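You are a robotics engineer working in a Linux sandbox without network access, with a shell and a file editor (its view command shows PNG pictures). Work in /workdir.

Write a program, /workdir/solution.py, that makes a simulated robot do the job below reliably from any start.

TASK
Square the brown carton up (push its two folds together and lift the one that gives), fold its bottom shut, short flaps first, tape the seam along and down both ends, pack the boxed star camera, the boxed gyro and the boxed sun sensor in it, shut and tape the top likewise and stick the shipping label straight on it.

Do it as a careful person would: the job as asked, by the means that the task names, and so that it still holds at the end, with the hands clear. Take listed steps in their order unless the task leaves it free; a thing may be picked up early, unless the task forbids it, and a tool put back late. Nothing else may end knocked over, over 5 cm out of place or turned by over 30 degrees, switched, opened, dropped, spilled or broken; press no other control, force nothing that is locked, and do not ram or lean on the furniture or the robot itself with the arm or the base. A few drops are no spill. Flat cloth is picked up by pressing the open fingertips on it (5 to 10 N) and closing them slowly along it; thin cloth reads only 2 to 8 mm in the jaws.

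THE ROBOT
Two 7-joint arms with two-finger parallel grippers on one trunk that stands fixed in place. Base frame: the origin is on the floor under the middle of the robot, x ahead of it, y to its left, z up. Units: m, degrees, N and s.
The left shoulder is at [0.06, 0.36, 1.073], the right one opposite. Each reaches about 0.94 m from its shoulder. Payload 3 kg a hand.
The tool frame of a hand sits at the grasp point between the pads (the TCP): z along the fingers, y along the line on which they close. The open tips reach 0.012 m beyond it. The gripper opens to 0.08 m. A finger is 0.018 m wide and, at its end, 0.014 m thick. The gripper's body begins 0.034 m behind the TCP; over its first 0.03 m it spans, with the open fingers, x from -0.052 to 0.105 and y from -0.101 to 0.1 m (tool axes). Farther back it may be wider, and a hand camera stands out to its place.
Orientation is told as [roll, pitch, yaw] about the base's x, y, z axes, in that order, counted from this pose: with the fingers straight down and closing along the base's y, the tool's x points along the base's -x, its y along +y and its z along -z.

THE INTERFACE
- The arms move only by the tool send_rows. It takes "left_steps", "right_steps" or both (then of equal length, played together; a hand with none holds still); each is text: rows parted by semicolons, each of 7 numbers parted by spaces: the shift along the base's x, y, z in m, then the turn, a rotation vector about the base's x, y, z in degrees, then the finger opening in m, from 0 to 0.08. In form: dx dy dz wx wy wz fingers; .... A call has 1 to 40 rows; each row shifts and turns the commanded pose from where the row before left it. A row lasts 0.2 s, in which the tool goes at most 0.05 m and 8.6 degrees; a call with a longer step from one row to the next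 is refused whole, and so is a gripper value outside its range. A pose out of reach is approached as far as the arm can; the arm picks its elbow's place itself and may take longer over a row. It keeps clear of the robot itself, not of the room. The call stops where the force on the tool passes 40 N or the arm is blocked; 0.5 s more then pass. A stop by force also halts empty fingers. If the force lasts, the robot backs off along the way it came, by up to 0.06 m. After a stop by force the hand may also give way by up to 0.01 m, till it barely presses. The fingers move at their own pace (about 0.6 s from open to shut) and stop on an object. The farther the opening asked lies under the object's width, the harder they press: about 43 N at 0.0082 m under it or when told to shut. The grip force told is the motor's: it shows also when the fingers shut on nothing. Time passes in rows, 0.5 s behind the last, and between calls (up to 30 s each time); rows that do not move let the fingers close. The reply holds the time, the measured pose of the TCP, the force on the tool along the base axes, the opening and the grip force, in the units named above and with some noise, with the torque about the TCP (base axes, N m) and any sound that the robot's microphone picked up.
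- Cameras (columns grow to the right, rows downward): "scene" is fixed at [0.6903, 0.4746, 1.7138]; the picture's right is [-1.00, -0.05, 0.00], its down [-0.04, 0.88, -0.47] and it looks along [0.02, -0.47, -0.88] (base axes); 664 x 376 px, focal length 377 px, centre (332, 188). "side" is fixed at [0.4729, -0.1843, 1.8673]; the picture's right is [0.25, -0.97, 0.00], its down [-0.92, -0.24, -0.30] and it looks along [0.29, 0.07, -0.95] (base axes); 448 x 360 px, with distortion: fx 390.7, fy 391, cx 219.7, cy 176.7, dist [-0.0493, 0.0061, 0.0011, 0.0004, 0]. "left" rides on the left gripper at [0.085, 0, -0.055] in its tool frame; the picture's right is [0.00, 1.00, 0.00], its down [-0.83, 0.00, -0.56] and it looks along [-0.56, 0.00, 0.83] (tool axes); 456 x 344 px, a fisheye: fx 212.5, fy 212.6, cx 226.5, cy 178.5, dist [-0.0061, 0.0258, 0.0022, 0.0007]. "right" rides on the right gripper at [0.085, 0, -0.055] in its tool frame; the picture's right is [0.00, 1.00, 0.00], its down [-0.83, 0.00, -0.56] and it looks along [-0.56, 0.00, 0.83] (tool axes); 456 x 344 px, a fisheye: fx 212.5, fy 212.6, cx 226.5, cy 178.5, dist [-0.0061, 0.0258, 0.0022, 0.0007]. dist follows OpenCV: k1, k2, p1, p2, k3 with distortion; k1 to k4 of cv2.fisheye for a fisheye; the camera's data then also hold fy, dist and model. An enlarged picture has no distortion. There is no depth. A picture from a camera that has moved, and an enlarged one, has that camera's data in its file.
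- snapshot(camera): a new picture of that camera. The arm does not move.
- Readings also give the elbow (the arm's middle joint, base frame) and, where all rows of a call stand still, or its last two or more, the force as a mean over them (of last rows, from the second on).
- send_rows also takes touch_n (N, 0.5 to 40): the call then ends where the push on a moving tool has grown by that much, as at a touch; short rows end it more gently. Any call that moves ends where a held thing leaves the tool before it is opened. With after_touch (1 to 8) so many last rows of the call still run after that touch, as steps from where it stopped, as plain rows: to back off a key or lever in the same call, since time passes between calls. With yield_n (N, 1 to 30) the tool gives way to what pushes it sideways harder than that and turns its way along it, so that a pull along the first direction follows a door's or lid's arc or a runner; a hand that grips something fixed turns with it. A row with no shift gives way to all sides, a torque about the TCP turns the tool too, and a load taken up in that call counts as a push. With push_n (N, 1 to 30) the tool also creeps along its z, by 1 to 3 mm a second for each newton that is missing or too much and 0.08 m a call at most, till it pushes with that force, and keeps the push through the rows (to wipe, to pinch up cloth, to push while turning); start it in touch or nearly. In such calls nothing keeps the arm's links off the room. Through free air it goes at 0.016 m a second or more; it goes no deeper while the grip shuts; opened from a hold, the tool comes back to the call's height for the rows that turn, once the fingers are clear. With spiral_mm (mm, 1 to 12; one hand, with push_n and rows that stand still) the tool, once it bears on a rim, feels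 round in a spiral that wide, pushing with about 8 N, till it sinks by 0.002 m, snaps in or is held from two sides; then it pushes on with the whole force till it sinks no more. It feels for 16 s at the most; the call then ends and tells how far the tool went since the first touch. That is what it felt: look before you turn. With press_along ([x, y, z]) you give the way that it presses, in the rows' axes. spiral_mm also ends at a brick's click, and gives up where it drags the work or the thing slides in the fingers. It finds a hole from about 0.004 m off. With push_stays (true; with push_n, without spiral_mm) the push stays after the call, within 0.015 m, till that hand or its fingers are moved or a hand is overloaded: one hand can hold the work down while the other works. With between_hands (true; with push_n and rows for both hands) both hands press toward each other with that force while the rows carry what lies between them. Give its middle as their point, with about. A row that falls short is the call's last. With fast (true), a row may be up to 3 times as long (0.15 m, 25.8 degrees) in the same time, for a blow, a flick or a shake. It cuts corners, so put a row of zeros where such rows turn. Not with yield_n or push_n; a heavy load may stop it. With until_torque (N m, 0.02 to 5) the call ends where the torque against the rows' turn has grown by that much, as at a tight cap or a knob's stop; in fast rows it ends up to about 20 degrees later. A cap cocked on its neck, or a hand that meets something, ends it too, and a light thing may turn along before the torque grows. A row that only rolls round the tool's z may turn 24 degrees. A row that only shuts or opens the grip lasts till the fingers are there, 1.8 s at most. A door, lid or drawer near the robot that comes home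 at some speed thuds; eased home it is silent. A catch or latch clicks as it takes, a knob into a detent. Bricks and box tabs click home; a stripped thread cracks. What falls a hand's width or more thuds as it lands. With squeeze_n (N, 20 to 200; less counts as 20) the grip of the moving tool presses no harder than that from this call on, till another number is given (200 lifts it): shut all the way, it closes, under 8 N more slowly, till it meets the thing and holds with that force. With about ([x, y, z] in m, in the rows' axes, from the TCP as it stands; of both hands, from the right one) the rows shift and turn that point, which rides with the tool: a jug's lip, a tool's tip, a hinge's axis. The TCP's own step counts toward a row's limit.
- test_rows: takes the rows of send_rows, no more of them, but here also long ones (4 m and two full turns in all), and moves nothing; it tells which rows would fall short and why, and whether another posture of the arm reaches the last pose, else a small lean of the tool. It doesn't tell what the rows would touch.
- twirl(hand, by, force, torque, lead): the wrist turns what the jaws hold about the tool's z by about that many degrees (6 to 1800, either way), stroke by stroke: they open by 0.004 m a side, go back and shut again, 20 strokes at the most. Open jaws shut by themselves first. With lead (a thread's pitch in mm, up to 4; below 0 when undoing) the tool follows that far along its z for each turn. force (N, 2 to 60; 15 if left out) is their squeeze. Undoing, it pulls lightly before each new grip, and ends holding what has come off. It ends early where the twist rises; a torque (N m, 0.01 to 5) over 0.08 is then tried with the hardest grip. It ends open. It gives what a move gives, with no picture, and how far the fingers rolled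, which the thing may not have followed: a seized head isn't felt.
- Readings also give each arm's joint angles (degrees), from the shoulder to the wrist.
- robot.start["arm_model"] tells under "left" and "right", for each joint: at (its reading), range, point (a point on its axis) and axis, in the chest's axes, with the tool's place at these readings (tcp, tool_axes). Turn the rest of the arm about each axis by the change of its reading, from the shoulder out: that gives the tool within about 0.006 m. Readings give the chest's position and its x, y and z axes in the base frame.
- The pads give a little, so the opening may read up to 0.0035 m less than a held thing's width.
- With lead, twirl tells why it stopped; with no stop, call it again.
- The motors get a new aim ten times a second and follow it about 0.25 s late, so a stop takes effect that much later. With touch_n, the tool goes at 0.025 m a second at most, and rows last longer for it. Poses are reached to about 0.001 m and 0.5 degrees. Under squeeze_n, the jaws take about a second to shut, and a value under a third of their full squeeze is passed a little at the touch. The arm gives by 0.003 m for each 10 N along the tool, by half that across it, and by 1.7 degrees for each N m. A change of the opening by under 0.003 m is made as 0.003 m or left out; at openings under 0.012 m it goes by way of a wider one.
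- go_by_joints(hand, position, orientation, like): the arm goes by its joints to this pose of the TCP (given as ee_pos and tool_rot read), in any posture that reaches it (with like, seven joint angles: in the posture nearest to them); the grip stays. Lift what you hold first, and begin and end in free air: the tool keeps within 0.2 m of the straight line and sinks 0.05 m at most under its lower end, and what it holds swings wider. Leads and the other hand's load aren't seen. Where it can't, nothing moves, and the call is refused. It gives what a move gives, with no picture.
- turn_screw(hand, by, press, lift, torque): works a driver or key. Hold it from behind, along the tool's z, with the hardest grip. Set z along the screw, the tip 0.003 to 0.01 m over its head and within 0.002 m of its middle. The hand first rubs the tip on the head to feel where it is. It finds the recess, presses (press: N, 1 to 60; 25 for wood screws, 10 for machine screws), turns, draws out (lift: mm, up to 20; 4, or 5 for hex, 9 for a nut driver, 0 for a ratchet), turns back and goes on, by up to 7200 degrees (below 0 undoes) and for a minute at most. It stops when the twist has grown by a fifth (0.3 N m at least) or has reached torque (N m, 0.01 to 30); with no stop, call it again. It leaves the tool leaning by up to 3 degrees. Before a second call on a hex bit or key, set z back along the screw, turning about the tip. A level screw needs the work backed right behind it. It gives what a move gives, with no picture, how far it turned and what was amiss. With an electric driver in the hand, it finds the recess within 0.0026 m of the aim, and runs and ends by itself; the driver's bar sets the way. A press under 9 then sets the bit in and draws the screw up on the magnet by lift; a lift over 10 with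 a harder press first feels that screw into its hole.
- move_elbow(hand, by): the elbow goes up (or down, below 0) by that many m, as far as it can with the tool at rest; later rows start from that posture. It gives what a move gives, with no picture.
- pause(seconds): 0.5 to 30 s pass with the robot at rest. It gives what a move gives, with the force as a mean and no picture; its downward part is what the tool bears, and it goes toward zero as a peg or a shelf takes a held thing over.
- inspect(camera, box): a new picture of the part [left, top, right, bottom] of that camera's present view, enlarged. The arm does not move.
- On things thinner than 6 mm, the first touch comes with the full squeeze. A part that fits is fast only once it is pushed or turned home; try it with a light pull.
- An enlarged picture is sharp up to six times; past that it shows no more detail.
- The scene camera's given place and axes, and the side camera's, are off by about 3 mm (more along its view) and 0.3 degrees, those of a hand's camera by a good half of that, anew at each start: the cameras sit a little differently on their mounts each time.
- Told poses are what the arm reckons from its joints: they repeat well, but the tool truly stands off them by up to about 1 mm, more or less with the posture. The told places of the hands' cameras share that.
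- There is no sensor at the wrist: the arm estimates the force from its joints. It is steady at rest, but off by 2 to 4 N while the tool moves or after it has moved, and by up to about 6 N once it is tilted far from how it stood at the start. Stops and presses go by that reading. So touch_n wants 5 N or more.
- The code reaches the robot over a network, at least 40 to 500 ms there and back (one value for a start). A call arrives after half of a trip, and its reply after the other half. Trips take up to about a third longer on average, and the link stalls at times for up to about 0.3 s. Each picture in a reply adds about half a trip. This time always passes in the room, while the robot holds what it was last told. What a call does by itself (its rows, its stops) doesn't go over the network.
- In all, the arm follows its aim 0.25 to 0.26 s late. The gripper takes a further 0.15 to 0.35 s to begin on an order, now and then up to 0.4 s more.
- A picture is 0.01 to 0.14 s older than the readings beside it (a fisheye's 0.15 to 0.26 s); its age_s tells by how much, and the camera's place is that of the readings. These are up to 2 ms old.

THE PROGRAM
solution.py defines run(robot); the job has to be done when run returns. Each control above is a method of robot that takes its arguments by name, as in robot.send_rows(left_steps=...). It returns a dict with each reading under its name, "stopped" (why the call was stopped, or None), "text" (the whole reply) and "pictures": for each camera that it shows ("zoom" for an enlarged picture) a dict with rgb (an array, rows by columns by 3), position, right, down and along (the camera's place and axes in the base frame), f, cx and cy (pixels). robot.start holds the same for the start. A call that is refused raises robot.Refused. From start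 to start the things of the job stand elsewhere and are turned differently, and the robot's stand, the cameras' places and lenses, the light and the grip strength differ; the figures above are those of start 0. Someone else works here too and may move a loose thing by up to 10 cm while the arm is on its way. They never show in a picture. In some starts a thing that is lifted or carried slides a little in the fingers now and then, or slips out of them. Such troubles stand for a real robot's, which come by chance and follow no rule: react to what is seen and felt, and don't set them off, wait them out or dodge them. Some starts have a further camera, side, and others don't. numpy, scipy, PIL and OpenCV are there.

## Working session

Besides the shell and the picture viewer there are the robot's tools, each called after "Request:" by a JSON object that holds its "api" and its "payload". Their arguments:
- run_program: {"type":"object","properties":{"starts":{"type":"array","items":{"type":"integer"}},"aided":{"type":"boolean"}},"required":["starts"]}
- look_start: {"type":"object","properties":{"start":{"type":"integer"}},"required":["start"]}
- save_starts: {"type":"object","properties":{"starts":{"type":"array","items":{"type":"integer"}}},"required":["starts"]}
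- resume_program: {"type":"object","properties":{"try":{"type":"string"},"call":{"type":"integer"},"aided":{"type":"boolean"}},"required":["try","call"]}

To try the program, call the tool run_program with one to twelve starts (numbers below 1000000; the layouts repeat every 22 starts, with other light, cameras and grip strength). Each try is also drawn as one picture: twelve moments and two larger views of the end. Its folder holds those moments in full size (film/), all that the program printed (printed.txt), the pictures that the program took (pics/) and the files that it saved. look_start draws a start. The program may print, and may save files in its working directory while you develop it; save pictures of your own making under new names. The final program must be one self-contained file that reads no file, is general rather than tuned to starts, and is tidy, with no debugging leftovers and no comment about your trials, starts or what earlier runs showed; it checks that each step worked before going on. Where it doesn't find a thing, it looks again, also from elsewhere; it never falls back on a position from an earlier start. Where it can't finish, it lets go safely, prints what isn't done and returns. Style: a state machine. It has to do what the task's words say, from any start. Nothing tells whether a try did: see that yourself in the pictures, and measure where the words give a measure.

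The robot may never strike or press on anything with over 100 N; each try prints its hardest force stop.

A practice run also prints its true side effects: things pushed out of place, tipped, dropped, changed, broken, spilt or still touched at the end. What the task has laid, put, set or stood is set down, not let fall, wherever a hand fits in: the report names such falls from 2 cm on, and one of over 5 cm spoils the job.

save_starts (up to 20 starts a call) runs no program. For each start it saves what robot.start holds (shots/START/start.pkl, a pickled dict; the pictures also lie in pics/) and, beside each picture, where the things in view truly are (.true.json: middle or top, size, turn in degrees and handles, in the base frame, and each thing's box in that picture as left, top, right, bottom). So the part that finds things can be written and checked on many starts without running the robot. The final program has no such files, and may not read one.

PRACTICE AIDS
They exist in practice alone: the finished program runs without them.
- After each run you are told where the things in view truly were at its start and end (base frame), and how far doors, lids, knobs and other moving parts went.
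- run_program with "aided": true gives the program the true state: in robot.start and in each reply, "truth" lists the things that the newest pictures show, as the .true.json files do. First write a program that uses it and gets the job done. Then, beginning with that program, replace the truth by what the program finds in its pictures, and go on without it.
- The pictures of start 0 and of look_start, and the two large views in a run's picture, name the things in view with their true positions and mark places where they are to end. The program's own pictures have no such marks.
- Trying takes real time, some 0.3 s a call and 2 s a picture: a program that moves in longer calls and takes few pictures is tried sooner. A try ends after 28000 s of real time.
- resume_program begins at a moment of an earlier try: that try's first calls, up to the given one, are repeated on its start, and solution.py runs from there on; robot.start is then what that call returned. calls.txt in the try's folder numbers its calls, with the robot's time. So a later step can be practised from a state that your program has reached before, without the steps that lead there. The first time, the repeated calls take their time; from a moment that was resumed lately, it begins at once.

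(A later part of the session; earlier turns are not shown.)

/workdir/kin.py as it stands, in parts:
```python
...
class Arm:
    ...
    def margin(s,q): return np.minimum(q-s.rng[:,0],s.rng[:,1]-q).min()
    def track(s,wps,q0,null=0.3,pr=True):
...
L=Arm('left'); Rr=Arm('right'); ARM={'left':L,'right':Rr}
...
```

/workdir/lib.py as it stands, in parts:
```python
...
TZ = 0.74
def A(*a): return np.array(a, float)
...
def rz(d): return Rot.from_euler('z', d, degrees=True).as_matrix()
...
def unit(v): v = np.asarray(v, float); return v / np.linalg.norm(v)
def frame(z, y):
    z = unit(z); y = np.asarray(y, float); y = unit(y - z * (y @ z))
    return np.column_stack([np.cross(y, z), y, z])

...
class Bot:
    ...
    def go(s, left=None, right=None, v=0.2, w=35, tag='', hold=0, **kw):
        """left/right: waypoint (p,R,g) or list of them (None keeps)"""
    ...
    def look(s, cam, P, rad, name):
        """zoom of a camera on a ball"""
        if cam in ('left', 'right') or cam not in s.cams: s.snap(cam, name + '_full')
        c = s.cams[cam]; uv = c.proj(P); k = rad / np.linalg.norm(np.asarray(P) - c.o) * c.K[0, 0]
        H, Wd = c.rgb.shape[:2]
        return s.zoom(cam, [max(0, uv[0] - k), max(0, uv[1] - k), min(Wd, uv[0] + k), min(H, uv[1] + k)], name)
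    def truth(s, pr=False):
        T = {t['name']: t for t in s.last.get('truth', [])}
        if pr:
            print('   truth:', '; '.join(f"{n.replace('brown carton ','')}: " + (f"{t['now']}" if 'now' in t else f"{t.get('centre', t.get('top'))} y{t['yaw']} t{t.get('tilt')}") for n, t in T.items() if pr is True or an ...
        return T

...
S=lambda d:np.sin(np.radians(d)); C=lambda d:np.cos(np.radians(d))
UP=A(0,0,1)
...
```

```bash
cd /workdir; cat kin.py; cat mont.py; cat summ.py; cat shots/0/pics/000_scene.true.json | head -150; nproc
```

```text
from lib import *
_d = pickle.load(open('/workdir/shots/0/start.pkl','rb'))
CH = A(0,0,1.0732)
def _rod(a,t):
    K=np.array([[0,-a[2],a[1]],[a[2],0,-a[0]],[-a[1],a[0],0]]); return np.eye(3)+np.sin(t)*K+(1-np.cos(t))*K@K
class Arm:
    def __init__(s,h):
        m=_d['arm_model'][h]; s.h=h; s.at=np.array(m['at']); s.rng=np.array(m['range']); s.pt=np.array(m['point'])+CH
        s.ax=np.array([unit(a) for a in m['axis']]); s.tcp=np.array(m['tcp'])+CH
        u,_,vt=np.linalg.svd(np.array(m['tool_axes']).T); s.Rt=u@vt
    def fk(s,q,full=False):
        R=np.eye(3); t=np.zeros(3); P=[];X=[]
        for i in range(7):
            P.append(R@s.pt[i]+t); X.append(R@s.ax[i])
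            Ri=_rod(s.ax[i],np.radians(q[i]-s.at[i])); t=t+R@(s.pt[i]-Ri@s.pt[i]); R=R@Ri
        p=R@s.tcp+t
        if full: return p,R@s.Rt,np.array(P),np.array(X)
        return p,R@s.Rt
    def ik(s,p,R,q0,it=60,null=0.0):
        q=np.array(q0,float); mid=s.rng.mean(1); half=(s.rng[:,1]-s.rng[:,0])/2
        for k in range(it):
            pp,RR,P,X=s.fk(q,True)
            e=np.r_[p-pp,0.3*Rot.from_matrix(R@RR.T).as_rotvec()]
            J=np.vstack([np.cross(X,pp-P).T,0.3*X.T])
            if np.linalg.norm(e)<1e-4 and (null==0 or k>it//2): break
            u=(q-mid)/half; w=np.clip(1-np.abs(u)**12,0.02,1)
            Ji=(w[:,None]*J.T)@np.linalg.inv(J@(w[:,None]*J.T)+2e-4*np.eye(6))
            dq=Ji@e
            if null and k<it*0.7: dq+=(np.eye(7)-Ji@J)@(-null*u**5)
            dq*=min(1,0.3/(np.abs(dq).max()+1e-9))
            q=np.clip(q+np.degrees(dq),s.rng[:,0],s.rng[:,1])
        pp,RR=s.fk(q)
        return q,np.linalg.norm(p-pp),np.linalg.norm(rotvec(R@RR.T))
    def margin(s,q): return np.minimum(q-s.rng[:,0],s.rng[:,1]-q).min()
    def track(s,wps,q0,null=0.3,pr=True):
        q=np.array(q0,float); p,R=s.fk(q); out=[]
        for (p2,R2,*_) in wps:
            rv=Rot.from_matrix(R2@R.T).as_rotvec(); n=max(1,int(np.linalg.norm(p2-p)/0.04),int(np.linalg.norm(rv)/0.15))
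            for i in range(1,n+1):
                q,ep,er=s.ik(p+(p2-p)*i/n,Rot.from_rotvec(rv*i/n).as_matrix()@R,q,it=14,null=null)
            q,ep,er=s.ik(p2,R2,q)
            p,R=p2,R2; out.append((q,ep,er))
            if pr: print(s.h,p2,np.round(q).astype(int),f'err {ep*1000:.0f}mm {er:.0f}deg margin {s.margin(q):.0f} elbow',s.fk(q,True)[2][3].round(2))
        return out
    def sols(s,p,R,n=30,seed=0):
        g=np.random.default_rng(seed); out=[]
        for k in range(n):
            q0=g.uniform(s.rng[:,0]*0.7,s.rng[:,1]*0.8); q0[1]=abs(q0[1])*0.7;q0[0]*=0.5;q0[2]*=0.6
            q,ep,er=s.ik(p,R,q0,it=80,null=0.5)
            if ep<1e-3 and er<0.5 and all(np.abs(q-o).max()>20 for o in out): out.append(q)
        return sorted(out,key=lambda q:-s.margin(q))
L=Arm('left'); Rr=Arm('right'); ARM={'left':L,'right':Rr}
if __name__=='__main__':
    print(L.fk([5,16,8,116,97,79,-43])); print(Rr.fk([28,61,-18,60,-23,73,26]))
import sys
from PIL import Image, ImageDraw
def mont(files, out, cols=2, scale=1.0, label=True):
    ims=[Image.open(f).convert('RGB') for f in files]
    ims=[m.resize((int(m.width*scale),int(m.height*scale)),Image.LANCZOS) for m in ims]
    w=max(m.width for m in ims); h=max(m.height for m in ims)
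    rows=(len(ims)+cols-1)//cols
    W=Image.new('RGB',(w*cols,h*rows))
    d=ImageDraw.Draw(W)
    for i,m in enumerate(ims):
        W.paste(m,((i%cols)*w,(i//cols)*h))
        if label: d.text(((i%cols)*w+3,(i//cols)*h+3),files[i].split('/')[-1],fill=(255,255,0))
    W.save(out)
if __name__=='__main__':
    mont(sys.argv[4:],sys.argv[1],int(sys.argv[2]),float(sys.argv[3]))
import json,glob,pickle,numpy as np
from PIL import Image
ims=[]
for s in range(22):
    d=pickle.load(open(f'shots/{s}/start.pkl','rb'))
    T={}
    for f in glob.glob(f'shots/{s}/pics/*.true.json'):
        for t in json.load(open(f))['things']: T[t['name']]=t
    print('---',s,list(d['pictures']),d['left_ee_pos'],d['right_ee_pos'],d['chest position'],d['pictures']['scene']['position'],d['pictures']['scene']['f'])
    for n in sorted(T):
        t=T[n]
        if 'size' in t: print('   ',n,t.get('centre',t.get('top')),t['size'],t['yaw'],t.get('handles',''))
    ims.append(d['pictures']['scene']['rgb'])
for k in range(4):
    sub=ims[k*6:k*6+6]
    W=np.zeros((376*3,664*2,3),np.uint8)
    for i,m in enumerate(sub): W[(i//2)*376:(i//2)*376+m.shape[0],(i%2)*664:(i%2)*664+m.shape[1]]=m
    Image.fromarray(W).save(f'v/m{k}.png')
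{"time_s": 0.0, "things": [{"name": "brown carton", "centre": [0.746, 0.009, 0.742], "size": [0.22, 0.101, 0.004], "yaw": -93.0, "tilt": 0, "foot_top_z": [0.74, 0.743]}, {"name": "boxed star camera", "centre": [0.8, -0.554, 0.761], "size": [0.095, 0.052, 0.042], "yaw": -23.0, "tilt": 0, "foot_top_z": [0.74, 0.782], "box": [300, 43, 330, 69]}, {"name": "brown carton inside", "top": [0.701, 0.011, 0.818], "size": [0.208, 0.138], "yaw": -93.0}, {"name": "boxed gyro", "centre": [0.612, 0.324, 0.76], "size": [0.075, 0.052, 0.04], "yaw": -6.0, "tilt": 0, "foot_top_z": [0.74, 0.78], "box": [349, 306, 383, 335]}, {"name": "boxed sun sensor", "centre": [0.602, 0.224, 0.756], "size": [0.07, 0.045, 0.032], "yaw": -90.0, "tilt": 0, "foot_top_z": [0.74, 0.772], "box": [360, 264, 379, 295]}, {"name": "shipping label", "centre": [0.844, 0.329, 0.815], "size": [0.076, 0.114, 0.0], "yaw": -66.0, "tilt": 0, "foot_top_z": [0.814, 0.816], "box": [238, 288, 295, 338]}, {"name": "brown carton back bottom flap", "centre": [0.65, -0.137, 0.751], "handles": [[0.619, -0.171, 0.751]], "moves": "turns", "axis": [-0.04, -1.0, 0.0], "pivot": [0.689, -0.139, 0.751], "now": 0.0, "shut_open": [90.0, 0.0], "box": [339, 130, 369, 193]}, {"name": "brown carton back wall", "centre": [0.739, -0.141, 0.751], "moves": "turns", "axis": [-1.0, 0.04, 0.0], "pivot": [0.734, -0.251, 0.749], "now": 178.0, "shut_open": [90.0, 0.0], "box": [303, 127, 345, 192]}, {"name": "brown carton front bottom flap", "centre": [0.657, 0.013, 0.742], "handles": [[0.629, 0.05, 0.742]], "moves": "turns", "axis": [0.04, 1.0, 0.0], "pivot": [0.695, 0.011, 0.742], "now": 0.0, "shut_open": [90.0, 0.0], "box": [335, 191, 364, 243]}, {"name": "brown carton left bottom flap", "centre": [0.663, 0.048, 0.748], "handles": [[0.632, 0.025, 0.749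]], "moves": "turns", "axis": [-0.04, -1.0, 0.03], "pivot": [0.701, 0.046, 0.748], "now": 0.0, "shut_open": [90.0, 0.0], "box": [332, 192, 363, 242]}, {"name": "label feeder", "centre": [0.868, 0.339, 0.777], "size": [0.12, 0.118, 0.075], "yaw": -66.0, "tilt": 0, "foot_top_z": [0.74, 0.815], "box": [225, 285, 287, 355]}, {"name": "red tape gun", "centre": [0.76, -0.35, 0.769], "size": [0.307, 0.125, 0.058], "yaw": -7.0, "tilt": 0, "foot_top_z": [0.74, 0.798], "handles": [[0.665, -0.355, 0.769]], "box": [279, 74, 370, 119]}, {"name": "brown carton left wall", "centre": [0.747, 0.044, 0.748], "moves": "turns", "axis": [-1.0, 0.04, 0.0], "pivot": [0.744, -0.031, 0.749], "now": 2.0, "shut_open": [90.0, 0.0], "box": [297, 188, 337, 241]}, {"name": "brown carton back top flap", "centre": [0.828, -0.145, 0.751], "handles": [[0.858, -0.146, 0.751]], "moves": "turns", "axis": [0.04, 1.0, 0.0], "pivot": [0.79, -0.143, 0.751], "now": 0.0, "shut_open": [90.0, 0.0], "box": [278, 126, 312, 187]}]}2
```

View /workdir/start0/pics/000_scene.png

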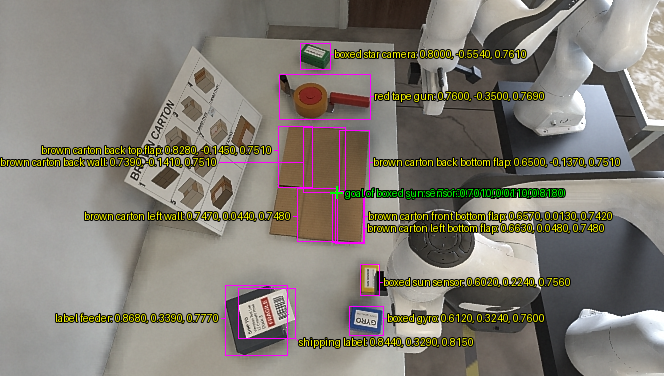

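```bash
cd /workdir; python summ.py | grep -E "^---|brown carton \[" | cut -c1-90 | paste - - | awk '{print $2, $(NF-8),$(NF-7),$(NF-6),$(NF-5),$(NF-4),$(NF-3),$(NF-2),$(NF-1),$NF}' | head -30; cat runs/016_start0/log.txt | cut -c1-220
cat > solution.py <<'EOF'
import sys; sys.path.insert(0,'/workdir')
from lib import *
@quiet_run
def run(robot):
    b = Bot(robot)
    M=rz(-2.6); c=A(0.746,0.009,0.74); a=M[:,0]; l=M[:,1]; up=A(0,0,1)
    def rep(tag):
        T=b.truth(); L=b.last
        w=T['brown carton left wall']['now'] if 'brown carton left wall' in T else None
        print(b.n,tag,'wall',w,'c',T.get('brown carton',{}).get('centre'),T.get('brown carton',{}).get('tilt'),'L',L['left_ee_pos'],L['left_force'],'R',L['right_ee_pos'],L['right_force'],L['stopped'] and 'STOP',flush=True)
    def lp(tip,t):
        R=frame(-l*S(t)-up*C(t),a); return (tip-R@A(-0.009,0,0.012),R,0.04)
    def rp(pt,t):
        R=frame(-l*S(t)-up*C(t),-a); return (pt-R@A(-0.009,0,0.004),R,0.04)
    B=c-l*0.11+up*0.0035
    def poses(th,ps,tl,tr,pre,sh=0):
        Af=B+0.22*(l*C(ps)+up*S(ps))+l*sh; Cc=B+0.15*(-l*C(th-ps)+up*S(th-ps))+up*0.0035+l*sh
        d=unit(Cc-Af)
        return lp(Af+d*pre,tl),rp(Cc-d*pre,tr)
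    l0,r0=poses(2,0,10,10,-0.007)
    o=lambda p,d:(p[0]+d,p[1],p[2])
    b.go(left=o(l0,up*0.06),right=o(r0,up*0.06),quiet=True)
    b.go(left=o(l0,up*0.008),right=o(r0,up*0.008),v=0.1,quiet=True)
    b.go(left=l0,right=o(r0,up*0.001),v=0.015,quiet=True); rep('down')
    cur=A(2,0,10,10,0.01,0)
    l1,r1=poses(*cur); b.go(left=l1,right=r1,v=0.02,quiet=True,hold=1); rep('push')
    def arc(*k):
        nonlocal cur
        ks=np.linspace(cur,A(*k),6)[1:]; cur=A(*k); P=[poses(*x) for x in ks]
        b.go(left=[p[0] for p in P],right=[p[1] for p in P],v=0.06,quiet=True,hold=1); rep(f'arc {k}')
    for k in ((10,0,10,10,0.01,0),(30,0,10,15,0.005,0),(55,2,14,20,0.002,0),(90,15,28,20,0,-0.03),(110,28,32,15,0,-0.03),(135,50,36,10,0,-0.03)): arc(*k)
    b.look('scene',c+up*0.1,0.25,'s1')
    for k in ((110,26,32,15,0,-0.03),(90,10,30,20,0,-0.03),(70,4,22,20,0,-0.03),(50,3,15,20,-0.01,-0.03)): arc(*k)
    b.go(left=o(b.cmd['left']+(0.04,),l*0.03+up*0.03),right=o(b.cmd['right']+(0.04,),-l*0.03),quiet=True); rep('free')
    b.look('scene',c+up*0.07,0.25,'s3')
EOF
```

```text
0 brown carton [0.746, 0.009, 0.742] [0.22, 0.101, 0.004] -93.0
1 brown carton [0.725, 0.125, 0.742] [0.22, 0.101, 0.004] -103.0
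2 brown carton [0.687, 0.111, 0.742] [0.22, 0.101, 0.004] -78.0
3 brown carton [0.697, 0.068, 0.742] [0.22, 0.101, 0.004] -74.0
4 brown carton [0.689, 0.081, 0.742] [0.22, 0.101, 0.004] -82.0
5 brown carton [0.719, -0.014, 0.742] [0.22, 0.101, 0.004] -106.0
6 brown carton [0.737, 0.115, 0.742] [0.22, 0.101, 0.004] -90.0
7 'right', 'left', 'side'] [0.5592, 0.3138, 0.9776] [0.5229, -0.1089, 0.979]
9 brown carton [0.721, 0.109, 0.742] [0.22, 0.101, 0.004] -91.0
10 'right', 'left', 'side'] [0.53, 0.4083, 0.9787] [0.6243, -0.1817, 0.9965]
carton 'right', 'left', 'side'] [0.6039, 0.3277, 0.9833] [0.6351, -0.1684, 1.034
carton 'right', 'left', 'side'] [0.5041, 0.3677, 1.0238] [0.6352, -0.1559, 0.991
carton 'right', 'left', 'side'] [0.5267, 0.2138, 1.0229] [0.4987, -0.2736, 0.988
carton 'right', 'left', 'side'] [0.3337, 0.6781, 1.0249] [0.491, -0.1501, 1.0404
carton 'right', 'left', 'side'] [0.4828, 0.2868, 1.0132] [0.6626, -0.1761, 1.013
carton 'right', 'left', 'side'] [0.5888, 0.1303, 0.9819] [0.4453, -0.2691, 1.012
carton 'right', 'left', 'side'] [0.308, 0.699, 1.0768] [0.6503, -0.1045, 1.0393]
carton 'right', 'left', 'side'] [0.4955, 0.2485, 1.0676] [0.5041, -0.2433, 1.009
20 brown carton [0.716, 0.093, 0.742] [0.22, 0.101, 0.004] -111.0
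21 'right', 'left', 'side'] [0.5996, 0.2926, 0.9981] [0.5055, -0.1402, 1.078
3 down wall 2.0 c [0.746, 0.009, 0.742] L [0.751, 0.1365, 0.7539] [-0.7, 0.2, 2.8] R [0.7333, -0.2667, 0.7587] [0.2, 10.2, 87.5] [0.6, -0.5, 1.9] None
4 push wall 2.0 c [0.748, 0.009, 0.742] L [0.7528, 0.1283, 0.7548] [1.5, 15.9, 2.5] R [0.7342, -0.2584, 0.7576] [0.3, 10.6, 87.3] [-0.9, -15.5, 3.3] None
5 arc 10 wall 2.0 c [0.748, 0.009, 0.748] L [0.7527, 0.1292, 0.7543] [1.5, 16.7, 1.6] R [0.7341, -0.2568, 0.7777] [0.3, 10.7, 87.2] [0.9, -16.7, 1.0] None
6 arc 30 wall 2.1 c [0.748, 0.015, 0.763] L [0.7527, 0.133, 0.7542] [0.5, 16.2, 1.4] R [0.7347, -0.2453, 0.8294] [0.3, 15.3, 87.3] [-0.9, -19.9, 3.0] None
7 arc 55 wall 56.8 c [0.747, 0.006, 0.742] L [0.7518, 0.1292, 0.7543] [0.4, 4.7, 0.9] R [0.7365, -0.1918, 0.8798] [-0.1, 30.0, 87.3] [-2.1, -3.6, 2.3] None
8 arc 72 wall 74.6 c [0.746, 0.005, 0.744] L [0.7515, 0.1297, 0.7547] [0.0, 5.7, 0.1] R [0.7382, -0.1513, 0.8994] [0.0, 40.3, 87.4] [0.2, -7.5, 2.8] None
9 left off wall 22.1 c [0.756, 0.054, 0.742] L [0.7549, 0.2212, 0.848] [-0.2, -0.1, 1.8] R [0.7377, -0.15, 0.8973] [0.0, 40.1, 87.5] [-1.0, 0.9, 0.6] None
11 arc 85 wall 22.1 c [0.756, 0.054, 0.742] L [0.7551, 0.2211, 0.8481] [0.2, -0.1, 1.7] R [0.7393, -0.1167, 0.9044] [0.0, 40.1, 87.5] [-0.1, 0.0, 2.0] None
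12 arc 100 wall 22.1 c [0.756, 0.054, 0.742] L [0.7552, 0.2212, 0.848] [0.2, 0.5, 0.9] R [0.7391, -0.0785, 0.9022] [0.1, 39.8, 87.4] [-1.3, -0.6, 1.4] None
13 arc 120 wall 22.1 c [0.756, 0.054, 0.742] L [0.7552, 0.2212, 0.8481] [0.3, 0.5, 1.0] R [0.7391, -0.0785, 0.9022] [0.1, 39.8, 87.4] [-1.3, -0.6, 1.4] None
14 arc 135 wall 22.1 c [0.756, 0.054, 0.742] L [0.7552, 0.221, 0.8481] [0.5, 0.4, 1.2] R [0.7383, -0.0768, 0.9003] [0.0, 39.9, 87.4] [1.2, -2.5, -0.1] None
16 arc 110 wall 22.1 c [0.756, 0.054, 0.742] L [0.7554, 0.2209, 0.8479] [1.1, 2.0, 0.1] R [0.7361, -0.1381, 0.9406] [0.1, 39.8, 87.4] [-0.5, 0.3, 0.3] None
17 arc 95 wall 22.1 c [0.756, 0.054, 0.742] L [0.7554, 0.221, 0.8478] [1.1, 2.0, 0.1] R [0.7337, -0.176, 0.9488] [0.1, 39.9, 87.4] [-1.7, 0.8, 1.9] None
18 arc 85 wall 22.1 c [0.756, 0.054, 0.742] L [0.7554, 0.221, 0.8479] [1.2, 1.4, 0.0] R [0.7329, -0.2021, 0.9494] [0.1, 39.8, 87.4] [-1.7, -0.3, 0.1] None
19 arc 75 wall 22.1 c [0.756, 0.054, 0.742] L [0.7554, 0.2209, 0.8479] [1.5, 1.2, 0.5] R [0.7312, -0.2278, 0.9447] [0.1, 39.9, 87.4] [-2.9, 0.5, 0.4] None
20 free wall 22.1 c [0.756, 0.054, 0.742] L [0.7554, 0.2208, 0.8474] [-0.3, -0.4, 1.6] R [0.7292, -0.2747, 0.9888] [0.0, 19.9, 87.8] [0.7, 1.4, -0.8] None
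```

Request:
{"api": "run_program", "payload": {"starts": [0], "aided": true}}

```text
start 0: the program ran to its end; ended at 33 s after 17 calls; force stops 0; side effects: none; picture: runs/017_start0/film.png
truly, at the start (base frame, m): brown carton middle [0.746, 0.009, 0.742], turned -93.0 degrees; boxed star camera middle [0.8, -0.554, 0.761], turned -23.0 degrees; brown carton inside top [0.701, 0.011, 0.818], turned -93.0 degrees; boxed gyro middle [0.612, 0.324, 0.76], turned -6.0 degrees; boxed sun sensor middle [0.602, 0.224, 0.756], turned -90.0 degrees; shipping label middle [0.844, 0.329, 0.815], turned -66.0 degrees; brown carton back bottom flap middle [0.65, -0.137, 0.751], turned to 0.0 degrees (shut 90.0, open 0.0); brown carton back wall middle [0.739, -0.141, 0.751], turned to 178.0 degrees (shut 90.0, open 0.0); brown carton front bottom flap middle [0.657, 0.013, 0.742], turned to 0.0 degrees (shut 90.0, open 0.0); brown carton left bottom flap middle [0.663, 0.048, 0.748], turned to 0.0 degrees (shut 90.0, open 0.0); label feeder middle [0.868, 0.339, 0.777], turned -66.0 degrees; red tape gun middle [0.76, -0.35, 0.769], turned -7.0 degrees; brown carton left wall middle [0.747, 0.044, 0.748], turned to 2.0 degrees (shut 90.0, open 0.0); brown carton back top flap middle [0.828, -0.145, 0.751], turned to 0.0 degrees (shut 90.0, open 0.0)
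truly, at the end (base frame, m): brown carton middle [0.744, -0.029, 0.742], turned -93.0 degrees; boxed star camera middle [0.8, -0.554, 0.761], turned -23.0 degrees; brown carton inside top [0.7, -0.027, 0.818], turned -93.0 degrees; boxed gyro middle [0.612, 0.324, 0.76], turned -6.0 degrees; boxed sun sensor middle [0.602, 0.224, 0.756], turned -90.0 degrees; shipping label middle [0.844, 0.329, 0.815], turned -66.0 degrees; brown carton left wall middle [0.749, 0.068, 0.818], turned to 78.8 degrees (shut 90.0, open 0.0); brown carton left bottom flap middle [0.664, 0.073, 0.818], turned to 0.0 degrees (shut 90.0, open 0.0); brown carton left top flap middle [0.834, 0.064, 0.818], turned to 0.0 degrees (shut 90.0, open 0.0); red tape gun middle [0.76, -0.35, 0.769], turned -7.0 degrees; brown carton right wall middle [0.738, -0.155, 0.817], turned to 78.8 degrees (shut 90.0, open 0.0); brown carton right top flap middle [0.823, -0.159, 0.817], turned to -0.0 degrees (shut 90.0, open 0.0); brown carton right bottom flap middle [0.653, -0.151, 0.817], turned to -0.0 degrees (shut 90.0, open 0.0); brown carton front bottom flap middle [0.656, -0.024, 0.742], turned to 0.0 degrees (shut 90.0, open 0.0); brown carton front top flap middle [0.833, -0.033, 0.742], turned to 0.1 degrees (shut 90.0, open 0.0); brown carton back wall middle [0.743, -0.058, 0.893], turned to 101.2 degrees (shut 90.0, open 0.0)
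truly, parts that move: brown carton back bottom flap turns from 90 (shut) to 0 (open) degrees: 0 at the start, 0 to 0 on the way, 0 at the end; brown carton back wall turns from 90 (shut) to 0 (open) degrees: 178 at the start, 45 to 178 on the way, 101.2 at the end; brown carton front bottom flap turns from 90 (shut) to 0 (open) degrees: 0 at the start, 0 to 0 on the way, 0 at the end; brown carton left bottom flap turns from 90 (shut) to 0 (open) degrees: 0 at the start, 0 to 0 on the way, 0 at the end; brown carton left wall turns from 90 (shut) to 0 (open) degrees: 2 at the start, 2 to 135 on the way, 78.8 at the end; brown carton back top flap turns from 90 (shut) to 0 (open) degrees: 0 at the start, 0 to 0 on the way, 0 at the end; brown carton left top flap turns from 90 (shut) to 0 (open) degrees: 0 at the start, 0 to 0 on the way, 0 at the end; brown carton front top flap turns from 90 (shut) to 0 (open) degrees: 0 at the start, 0 to 0.1 on the way, 0.1 at the end
```

```bash
cd /workdir; R=$(ls -d runs/* | tail -1); cat $R/log.txt; python mont.py v/a.png 2 1 $R/s1.png $R/s3.png
```

```text
3 down wall 2.0 c [0.746, 0.009, 0.742] 0 L [0.7509, 0.1366, 0.7537] [-0.2, 0.0, 4.0] R [0.7329, -0.2666, 0.7583] [0.8, -0.4, 1.9] None
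4 push wall 2.0 c [0.747, 0.009, 0.742] 0 L [0.7526, 0.1286, 0.7538] [0.6, 16.1, 0.8] R [0.7338, -0.2585, 0.7575] [-1.8, -15.1, 2.6] None
5 arc (10, 0, 10, 10, 0.01, 0) wall 9.4 c [0.747, 0.009, 0.742] 0 L [0.753, 0.1288, 0.7537] [-0.7, 17.7, 1.4] R [0.7336, -0.2564, 0.777] [1.0, -15.6, 1.9] None
6 arc (30, 0, 10, 15, 0.005, 0) wall 29.8 c [0.747, 0.008, 0.742] 0 L [0.7522, 0.129, 0.7538] [0.6, 9.9, -1.0] R [0.7342, -0.2392, 0.8275] [-0.1, -10.4, 3.9] None
7 arc (55, 2, 14, 20, 0.002, 0) wall 55.0 c [0.746, 0.009, 0.746] 2 L [0.7517, 0.1307, 0.76] [1.2, 5.1, -1.0] R [0.7364, -0.1989, 0.8743] [0.5, -6.7, 3.8] None
8 arc (90, 15, 28, 20, 0, -0.03) wall 90.0 c [0.745, -0.024, 0.771] 15 L [0.7499, 0.0954, 0.8059] [1.3, 4.2, 1.3] R [0.7367, -0.1784, 0.8996] [0.7, -3.6, 1.4] None
9 arc (110, 28, 32, 15, 0, -0.03) wall 111.2 c [0.744, -0.034, 0.794] 29 L [0.7488, 0.0768, 0.8517] [-0.1, 2.1, 0.0] R [0.738, -0.1603, 0.9014] [2.9, -4.8, 2.1] None
10 arc (135, 50, 36, 10, 0, -0.03) wall 135.0 c [0.744, -0.057, 0.824] 49 L [0.7474, 0.0294, 0.9133] [1.5, 12.9, -2.9] R [0.7398, -0.1582, 0.9057] [-0.9, -12.8, 9.5] None
12 arc (110, 26, 32, 15, 0, -0.03) wall 111.7 c [0.744, -0.034, 0.79] 26 L [0.7495, 0.0811, 0.8452] [0.1, 4.3, 4.9] R [0.7383, -0.1555, 0.9024] [-0.8, -2.2, 3.0] None
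13 arc (90, 10, 30, 20, 0, -0.03) wall 83.8 c [0.744, -0.029, 0.742] 0 L [0.7504, 0.0986, 0.7864] [-0.1, 2.1, 1.2] R [0.7379, -0.165, 0.9011] [-1.2, 0.0, 0.3] None
14 arc (70, 4, 22, 20, 0, -0.03) wall 79.7 c [0.744, -0.029, 0.742] 0 L [0.7496, 0.1007, 0.7655] [-0.1, 2.1, 1.4] R [0.7361, -0.1998, 0.8902] [-1.5, -0.9, 0.7] None
15 arc (50, 3, 15, 20, -0.01, -0.03) wall 78.8 c [0.744, -0.029, 0.742] 0 L [0.7506, 0.1095, 0.7603] [-0.5, 0.5, 1.3] R [0.7338, -0.2512, 0.8658] [0.7, -0.1, 0.7] None
16 free wall 78.8 c [0.744, -0.029, 0.742] 0 L [0.7512, 0.1392, 0.7904] [1.2, 0.7, 1.3] R [0.7324, -0.2807, 0.8655] [0.8, 0.5, 1.2] None
```

View /workdir/v/a.png

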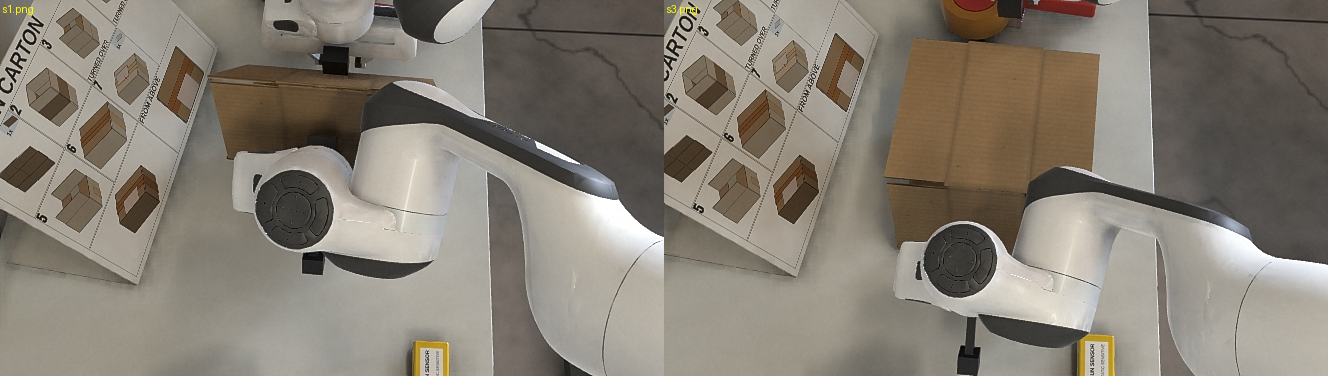

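```bash
cd /workdir; cat > t5.py <<'EOF'
from kin import *
def tippose(P,side,phi,tilt=45,g=0.03):
    # side +1 left wall, -1 right wall
    n=A(0,side,0); w=A(S(phi),0,-C(phi))
    z=w*C(tilt)-n*S(tilt); x=w*S(tilt)+n*C(tilt)
    R=np.column_stack([x,np.cross(z,x),z])
    return (P+n*0.1135-R@A(-0.009,0,0.012),R,g)
for X in (0.62,0.68):
  for Y in (-0.05,0.05):
    print('X',X,Y)
    for h,side in (('left',1),('right',-1)):
        arm=ARM[h]
        w=[tippose(A(X,Y,0.95),side,0),tippose(A(X,Y,0.815),side,35),tippose(A(X,Y,0.9),side,0),tippose(A(X,Y,0.865),side,-55),tippose(A(X,Y,0.865),side,55)]
        o=arm.track(w,arm.at,pr=False)
        print(' ',h,[(np.round(q).astype(int).tolist(),round(e*1000),round(arm.margin(q))) for q,e,r in o[1:]])
print(L.rng)
EOF
python t5.py
```

```text
X 0.62 -0.05
  left [([25, 33, -2, 119, 121, 36, -193], 0, 16), ([24, 25, -5, 116, 70, 48, -124], 0, 58), ([14, 50, -4, 83, 56, 94, -77], 0, 49), ([86, 53, -63, 130, 151, 66, -190], 0, 13)]
  right [([19, 29, -7, 125, 112, 44, -193], 0, 16), ([18, 22, -10, 120, 66, 55, -130], 0, 54), ([9, 49, -9, 85, 52, 100, -83], 0, 50), ([80, 55, -68, 137, 145, 80, -192], 0, 17)]
X 0.62 0.05
  left [([8, 29, 4, 125, 110, 39, -195], 0, 14), ([8, 22, 1, 120, 63, 52, -128], 0, 54), ([3, 48, 0, 86, 48, 97, -81], 0, 51), ([80, 55, -68, 137, 145, 80, -192], 0, 17)]
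  right [([30, 33, -7, 119, 121, 38, -192], 0, 17), ([28, 25, -10, 115, 71, 49, -125], 0, 59), ([16, 50, -7, 83, 58, 95, -78], 0, 49), ([86, 53, -63, 130, 151, 66, -190], 0, 13)]
X 0.68 -0.05
  left [([-2, 43, 26, 106, 106, 21, -192], 0, 17), ([2, 34, 17, 104, 53, 43, -115], 0, 65), ([2, 63, 13, 61, 44, 95, -66], 0, 36), ([73, 52, -56, 118, 145, 62, -191], 0, 18)]
  right [([1, 36, 11, 113, 101, 35, -189], 0, 20), ([1, 30, 7, 107, 56, 52, -122], 0, 67), ([-2, 60, 5, 64, 44, 102, -73], 0, 39), ([66, 50, -59, 124, 139, 72, -194], 0, 15)]
X 0.68 0.05
  left [([-12, 39, 26, 113, 97, 27, -190], 0, 19), ([-9, 31, 19, 108, 50, 49, -120], 0, 66), ([-6, 61, 13, 65, 38, 99, -71], 0, 38), ([66, 51, -59, 124, 139, 72, -194], 0, 15)]
  right [([7, 40, 16, 106, 108, 26, -190], 0, 19), ([8, 33, 10, 104, 58, 46, -116], 0, 66), ([5, 63, 8, 61, 47, 97, -67], 0, 36), ([73, 52, -56, 118, 145, 62, -191], 0, 18)]
[[-164.  164.]
 [ -99.   99.]
 [-164.  164.]
 [   6.  174.]
 [-164.  164.]
 [ -33.  179.]
 [-209.  119.]]
```

```bash
cd /workdir; cat > dev.py <<'EOF'
from lib import *
up=UP
def off(p,d,g=None): return (p[0]+d,p[1],p[2] if g is None else g)
def rep(b,tag,keys=('left wall',)):
    T=b.truth(); L=b.last
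    s=' '.join(f"{n.replace('brown carton ','')}={t['now']}" for n,t in T.items() if 'now' in t and any(k in n for k in keys))
    c=T.get('brown carton',{})
    print(b.n,f"t{L['t']:.0f}",tag,s,'c',c.get('centre'),c.get('yaw'),c.get('tilt'),'| L',L['left_ee_pos'],L['left_force'],'| R',L['right_ee_pos'],L['right_force'],L['stopped'] or '',flush=True)
def square(b,c,yaw,goal,tmax=147):
    """c: front wall centre on the table; goal: (x,y) of front wall centre at the end"""
    def poses(th,ps,tl,tr,pre,lift,mix):
        M=rz(yaw*(1-mix)); a=M[:,0]; l=M[:,1]
        B0=c-rz(yaw)[:,1]*0.11
        B=B0*(1-mix)+A(goal[0],goal[1]-0.11,TZ)*mix+up*(0.0035+lift)+l*0.1*S(ps)**2
        Af=B+0.22*(l*C(ps)+up*S(ps)); Cc=B+0.15*(-l*C(th-ps)+up*S(th-ps))+up*0.0035
        d=unit(Cc-Af)
        RL=frame(-l*S(tl)-up*C(tl),a); RR=frame(-l*S(tr)-up*C(tr),-a)
        return (Af+d*pre-RL@A(-0.009,0,0.012),RL,0.04),(Cc-d*pre-RR@A(-0.009,0,0.004),RR,0.04)
    l0,r0=poses(2,0,10,10,-0.007,0,0)
    b.go(left=off(l0,up*0.06),right=off(r0,up*0.06),quiet=True)
    b.go(left=off(l0,up*0.008),right=off(r0,up*0.008),v=0.1,quiet=True)
    b.go(left=l0,right=off(r0,up*0.001),v=0.015,quiet=True); rep(b,'down')
    cur=A(2,0,10,10,0.01,0,0)
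    l1,r1=poses(*cur); b.go(left=l1,right=r1,v=0.02,quiet=True,hold=1); rep(b,'push')
    def arc(*k,v=0.06):
        nonlocal cur
        ks=np.linspace(cur,A(*k),6)[1:]; cur=A(*k); P=[poses(*x) for x in ks]
        b.go(left=[p[0] for p in P],right=[p[1] for p in P],v=v,quiet=True,hold=1); rep(b,f'arc {k[:2]}')
    for k in ((10,0,10,10,0.01,0,0),(30,0,10,15,0.005,0,0),(55,2,14,20,0.002,0,0),(90,15,28,20,0,0.005,0),(115,32,33,13,0,0.01,1),(tmax,tmax-88,38,-9,0,0.01,1)): arc(*k)
    for k in ((115,30,35,13,0,0.003,1),(100,14,36,20,0,0,1),(90,8,33,20,0,0,1),(85,8,30,20,-0.02,0,1)): arc(*k)
    b.go(left=off(b.cmd['left']+(0.04,),A(0,0.02,0.05)),right=off(b.cmd['right']+(0.04,),A(0,-0.03,0.02)),quiet=True); rep(b,'free')
def tippose(P,side,phi,half=0.1135,tilt=45,g=0.03,M=np.eye(3)):
    n=M@A(0,side,0); w=M@A(S(phi),0,-C(phi))
    z=w*C(tilt)-n*S(tilt); x=w*S(tilt)+n*C(tilt)
    R=np.column_stack([x,np.cross(z,x),z])
    return (P+n*half-R@A(-0.009,0,0.012),R,g)
def tip(b,P0,P1,phi0,phi1,zmid,half=0.1135,M0=np.eye(3),M1=np.eye(3),pre=0.007):
    def both(P,phi,h,M): return dict(left=tippose(P,1,phi,h,M=M),right=tippose(P,-1,phi,h,M=M))
    b.go(**both(P0+up*0.1,phi0*0.5,half+0.04,M0),quiet=True)
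    b.go(**both(P0,phi0,half+0.015,M0),quiet=True); rep(b,'at')
    b.go(**both(P0,phi0,half-pre,M0),v=0.03,quiet=True,hold=1); rep(b,'press')
    W=[both(A(*P0[:2],zmid),phi0,half-pre,M0)]
    for s in np.linspace(0,1,7)[1:]:
        Ms=Rot.from_rotvec(Rot.from_matrix(M1@M0.T).as_rotvec()*s).as_matrix()@M0
        W.append(both(A(*(P0*(1-s)+P1*s)[:2],zmid),phi0+(phi1-phi0)*s,half-pre,Ms))
    W.append(both(P1+up*0.008,phi1,half-pre,M1))
    b.go(left=[w['left'] for w in W],right=[w['right'] for w in W],v=0.1,w=30,quiet=True); rep(b,'turned')
    b.go(**both(P1,phi1,half-pre,M1),v=0.02,quiet=True); rep(b,'set')
    b.go(**both(P1,phi1,half+0.02,M1),v=0.05,quiet=True); rep(b,'open')
    b.go(**both(P1+up*0.12,phi1*0.3,half+0.08,M1),quiet=True); rep(b,'away')
EOF
cat > solution.py <<'EOF'
import sys; sys.path.insert(0,'/workdir')
from dev import *
@quiet_run
def run(robot):
    b = Bot(robot)
    square(b,A(0.746,0.009,TZ),-2.6,(0.66,0.0))
    b.look('scene',A(0.66,0,0.82),0.25,'s1')
    T=b.truth(True)
    c=A(*T['brown carton']['centre']); M=rz(T['brown carton']['yaw']+90)
    tip(b,A(c[0],c[1],TZ+0.0785),A(0.66,0,TZ+0.1255),35,-55,TZ+0.16,M0=M)
    b.look('scene',A(0.66,0,0.88),0.25,'s2')
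    b.look('side',A(0.66,0,0.88),0.25,'s3')
    b.truth(True)
EOF
```

```text
(no output)
```

Request:
{"api": "run_program", "payload": {"starts": [0], "aided": true}}

```text
start 0: the program ran to its end; ended at 52 s after 25 calls; force stops 0; side effects: none; picture: runs/018_start0/film.png
truly, at the start (base frame, m): brown carton middle [0.746, 0.009, 0.742], turned -93.0 degrees; boxed star camera middle [0.8, -0.554, 0.761], turned -23.0 degrees; brown carton inside top [0.701, 0.011, 0.818], turned -93.0 degrees; boxed gyro middle [0.612, 0.324, 0.76], turned -6.0 degrees; boxed sun sensor middle [0.602, 0.224, 0.756], turned -90.0 degrees; shipping label middle [0.844, 0.329, 0.815], turned -66.0 degrees; brown carton back bottom flap middle [0.65, -0.137, 0.751], turned to 0.0 degrees (shut 90.0, open 0.0); brown carton back wall middle [0.739, -0.141, 0.751], turned to 178.0 degrees (shut 90.0, open 0.0); brown carton front bottom flap middle [0.657, 0.013, 0.742], turned to 0.0 degrees (shut 90.0, open 0.0); brown carton left bottom flap middle [0.663, 0.048, 0.748], turned to 0.0 degrees (shut 90.0, open 0.0); label feeder middle [0.868, 0.339, 0.777], turned -66.0 degrees; red tape gun middle [0.76, -0.35, 0.769], turned -7.0 degrees; brown carton left wall middle [0.747, 0.044, 0.748], turned to 2.0 degrees (shut 90.0, open 0.0); brown carton back top flap middle [0.828, -0.145, 0.751], turned to 0.0 degrees (shut 90.0, open 0.0)
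truly, at the end (base frame, m): brown carton middle [0.583, 0.0, 0.866], turned -90.0 degrees; boxed star camera middle [0.8, -0.554, 0.761], turned -23.0 degrees; brown carton inside top [0.66, 0.0, 0.911], turned -90.0 degrees; boxed gyro middle [0.612, 0.324, 0.76], turned -6.0 degrees; boxed sun sensor middle [0.602, 0.224, 0.756], turned -90.0 degrees; shipping label middle [0.844, 0.329, 0.815], turned -66.0 degrees; brown carton right bottom flap middle [0.661, -0.112, 0.951], turned to -0.0 degrees (shut 90.0, open 0.0); brown carton left bottom flap middle [0.66, 0.111, 0.951], turned to 0.0 degrees (shut 90.0, open 0.0); brown carton right wall middle [0.661, -0.112, 0.866], turned to 89.2 degrees (shut 90.0, open 0.0); brown carton left wall middle [0.66, 0.111, 0.866], turned to 89.2 degrees (shut 90.0, open 0.0); brown carton front bottom flap middle [0.583, 0.0, 0.955], turned to 0.0 degrees (shut 90.0, open 0.0); brown carton back bottom flap middle [0.737, -0.001, 0.955], turned to 0.0 degrees (shut 90.0, open 0.0); brown carton right top flap middle [0.661, -0.112, 0.782], turned to -0.0 degrees (shut 90.0, open 0.0); brown carton left top flap middle [0.66, 0.111, 0.782], turned to 0.0 degrees (shut 90.0, open 0.0); brown carton back wall middle [0.737, -0.001, 0.866], turned to 90.8 degrees (shut 90.0, open 0.0); red tape gun middle [0.76, -0.35, 0.769], turned -7.0 degrees
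truly, parts that move: brown carton back bottom flap turns from 90 (shut) to 0 (open) degrees: 0 at the start, 0 to 0 on the way, 0 at the end; brown carton back wall turns from 90 (shut) to 0 (open) degrees: 178 at the start, 45 to 178 on the way, 90.8 at the end; brown carton front bottom flap turns from 90 (shut) to 0 (open) degrees: 0 at the start, 0 to 0 on the way, 0 at the end; brown carton left bottom flap turns from 90 (shut) to 0 (open) degrees: 0 at the start, 0 to 0 on the way, 0 at the end; brown carton left wall turns from 90 (shut) to 0 (open) degrees: 2 at the start, 2 to 135.1 on the way, 89.2 at the end; brown carton back top flap turns from 90 (shut) to 0 (open) degrees: 0 at the start, -0.3 to 0.2 on the way, -0.3 at the end; brown carton left top flap turns from 90 (shut) to 0 (open) degrees: 0 at the start, 0 to 0 on the way, 0 at the end; brown carton front top flap turns from 90 (shut) to 0 (open) degrees: 0 at the start, 0 to 0.5 on the way, 0.5 at the end
```

```bash
cd /workdir; R=$(ls -d runs/* | tail -1); cat $R/log.txt; python mont.py v/a.png 3 0.8 $R/s1.png $R/s2.png $R/s3.png
```

```text
3 t6 down left wall=2.0 c [0.746, 0.009, 0.742] -93.0 0 | L [0.7508, 0.1361, 0.7537] [-0.4, 2.5, 4.8] | R [0.7334, -0.2663, 0.7589] [0.1, -0.9, 1.2] 
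4 t8 push left wall=2.0 c [0.748, 0.009, 0.742] -93.0 0 | L [0.7527, 0.1281, 0.7544] [0.7, 17.2, 4.5] | R [0.7341, -0.2586, 0.7576] [-2.4, -14.5, 4.4] 
5 t10 arc (10, 0) left wall=2.0 c [0.747, 0.009, 0.747] -93.0 3 | L [0.7523, 0.1289, 0.7543] [1.3, 18.3, 3.1] | R [0.7339, -0.2571, 0.777] [0.6, -16.1, 1.2] 
6 t12 arc (30, 0) left wall=2.0 c [0.748, 0.015, 0.762] -93.0 11 | L [0.7531, 0.1333, 0.7542] [-1.4, 15.5, 3.0] | R [0.7346, -0.2454, 0.8273] [-0.3, -18.3, 4.1] 
7 t14 arc (55, 2) left wall=53.7 c [0.747, 0.009, 0.745] -93.0 2 | L [0.7515, 0.1315, 0.7594] [0.0, 6.1, -0.2] | R [0.7364, -0.1991, 0.8746] [-0.9, -5.1, 5.6] 
8 t17 arc (90, 15) left wall=90.7 c [0.746, 0.011, 0.774] -93.0 16 | L [0.7511, 0.1312, 0.8112] [1.1, 3.0, 0.4] | R [0.7387, -0.1409, 0.9038] [1.9, -3.9, -0.7] 
9 t20 arc (115, 32) left wall=115.5 c [0.66, 0.013, 0.809] -90.0 33 | L [0.6593, 0.1185, 0.8751] [0.5, 2.3, 1.8] | R [0.6592, -0.1094, 0.9117] [-1.2, -1.5, -1.5] 
10 t23 arc (147, 59) left wall=135.1 c [0.664, 0.041, 0.847] -90.0 61 | L [0.6641, 0.1072, 0.9485] [-2.8, 31.0, 5.9] | R [0.6634, -0.0685, 0.9059] [1.6, -31.0, -4.1] 
11 t26 arc (115, 30) left wall=116.0 c [0.66, 0.011, 0.799] -90.0 31 | L [0.6593, 0.1188, 0.8606] [-0.3, 2.2, 1.4] | R [0.6592, -0.1068, 0.9059] [-0.2, -0.8, 0.9] 
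12 t28 arc (100, 14) left wall=99.3 c [0.66, 0.005, 0.77] -90.0 15 | L [0.6597, 0.1261, 0.8019] [0.0, 7.3, 4.9] | R [0.6596, -0.1221, 0.9068] [0.2, -1.4, 7.5] 
13 t30 arc (90, 8) left wall=89.4 c [0.66, 0.003, 0.758] -90.0 9 | L [0.6593, 0.1258, 0.7798] [-0.7, 5.7, 1.5] | R [0.6597, -0.1369, 0.9053] [-2.3, -3.0, 7.6] 
14 t32 arc (85, 8) left wall=79.3 c [0.66, 0.005, 0.742] -90.0 0 | L [0.6593, 0.1409, 0.7712] [-0.6, 0.4, 2.4] | R [0.6588, -0.1681, 0.9078] [-0.6, -0.9, 0.3] 
15 t34 free left wall=79.3 c [0.66, 0.005, 0.742] -90.0 0 | L [0.6591, 0.1612, 0.8211] [-0.7, 0.1, 1.1] | R [0.6592, -0.1977, 0.928] [-0.5, -0.9, 1.1] 
   truth: brown carton: [0.66, 0.005, 0.742] y-90.0 t0; boxed star camera: [0.8, -0.554, 0.761] y-23.0 t0; inside: [0.615, 0.005, 0.818] y-90.0 tNone; boxed gyro: [0.612, 0.324, 0.76] y-6.0 t0; boxed sun sensor: [0.602, 0.224, 0.756] y-90.0 t0; shipping label: [0.844, 0.329, 0.815] y-66.0 t0; left wall: 79.3; left bottom flap: 0.0; left top flap: 0.0; back wall: 100.7; front bottom flap: 0.0; front top flap: 0.1; back bottom flap: 0.0; back top flap: 0.0; red tape gun: [0.76, -0.35, 0.769] y-7.0 t0; label feeder: [0.868, 0.339, 0.777] y-66.0 t0
18 t38 at left wall=80.4 c [0.659, 0.007, 0.742] -90.0 0 | L [0.6579, 0.1484, 0.8203] [-2.0, 0.6, 4.6] | R [0.6577, -0.1379, 0.8216] [-2.3, 0.0, -0.9] 
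19 t40 press left wall=88.7 c [0.661, 0.007, 0.742] -89.0 0 | L [0.659, 0.1332, 0.8209] [-1.8, 14.6, 4.4] | R [0.6596, -0.1237, 0.8207] [-0.8, -11.2, -0.9] 
20 t46 turned left wall=89.0 c [0.584, 0.0, 0.873] -90.0 90 | L [0.6628, 0.1275, 0.8746] [-0.7, 14.3, 2.5] | R [0.6628, -0.1293, 0.8742] [1.6, -10.5, -0.5] 
21 t47 set left wall=89.4 c [0.584, 0.0, 0.866] -90.0 90 | L [0.6632, 0.1277, 0.8672] [-2.7, 14.5, 8.2] | R [0.6635, -0.1288, 0.8687] [1.0, -11.7, 8.2] 
22 t49 open left wall=89.2 c [0.583, 0.0, 0.866] -90.0 90 | L [0.6604, 0.1473, 0.8661] [-1.7, -1.3, 2.1] | R [0.6611, -0.1493, 0.8665] [-2.0, 4.5, 0.4] 
23 t51 away left wall=89.2 c [0.583, 0.0, 0.866] -90.0 90 | L [0.6593, 0.2079, 0.9876] [-1.5, 0.3, 1.0] | R [0.6596, -0.2095, 0.9876] [-0.2, 1.7, -1.1] 
   truth: brown carton: [0.583, 0.0, 0.866] y-90.0 t90; boxed star camera: [0.8, -0.554, 0.761] y-23.0 t0; inside: [0.66, 0.0, 0.911] y-90.0 tNone; boxed gyro: [0.612, 0.324, 0.76] y-6.0 t0; boxed sun sensor: [0.602, 0.224, 0.756] y-90.0 t0; shipping label: [0.844, 0.329, 0.815] y-66.0 t0; right bottom flap: -0.0; left bottom flap: 0.0; right wall: 89.2; left wall: 89.2; front bottom flap: 0.0; back bottom flap: 0.0; right top flap: -0.0; left top flap: 0.0; back wall: 90.8; red tape gun: [0.76, -0.35, 0.769] y-7.0 t0
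```

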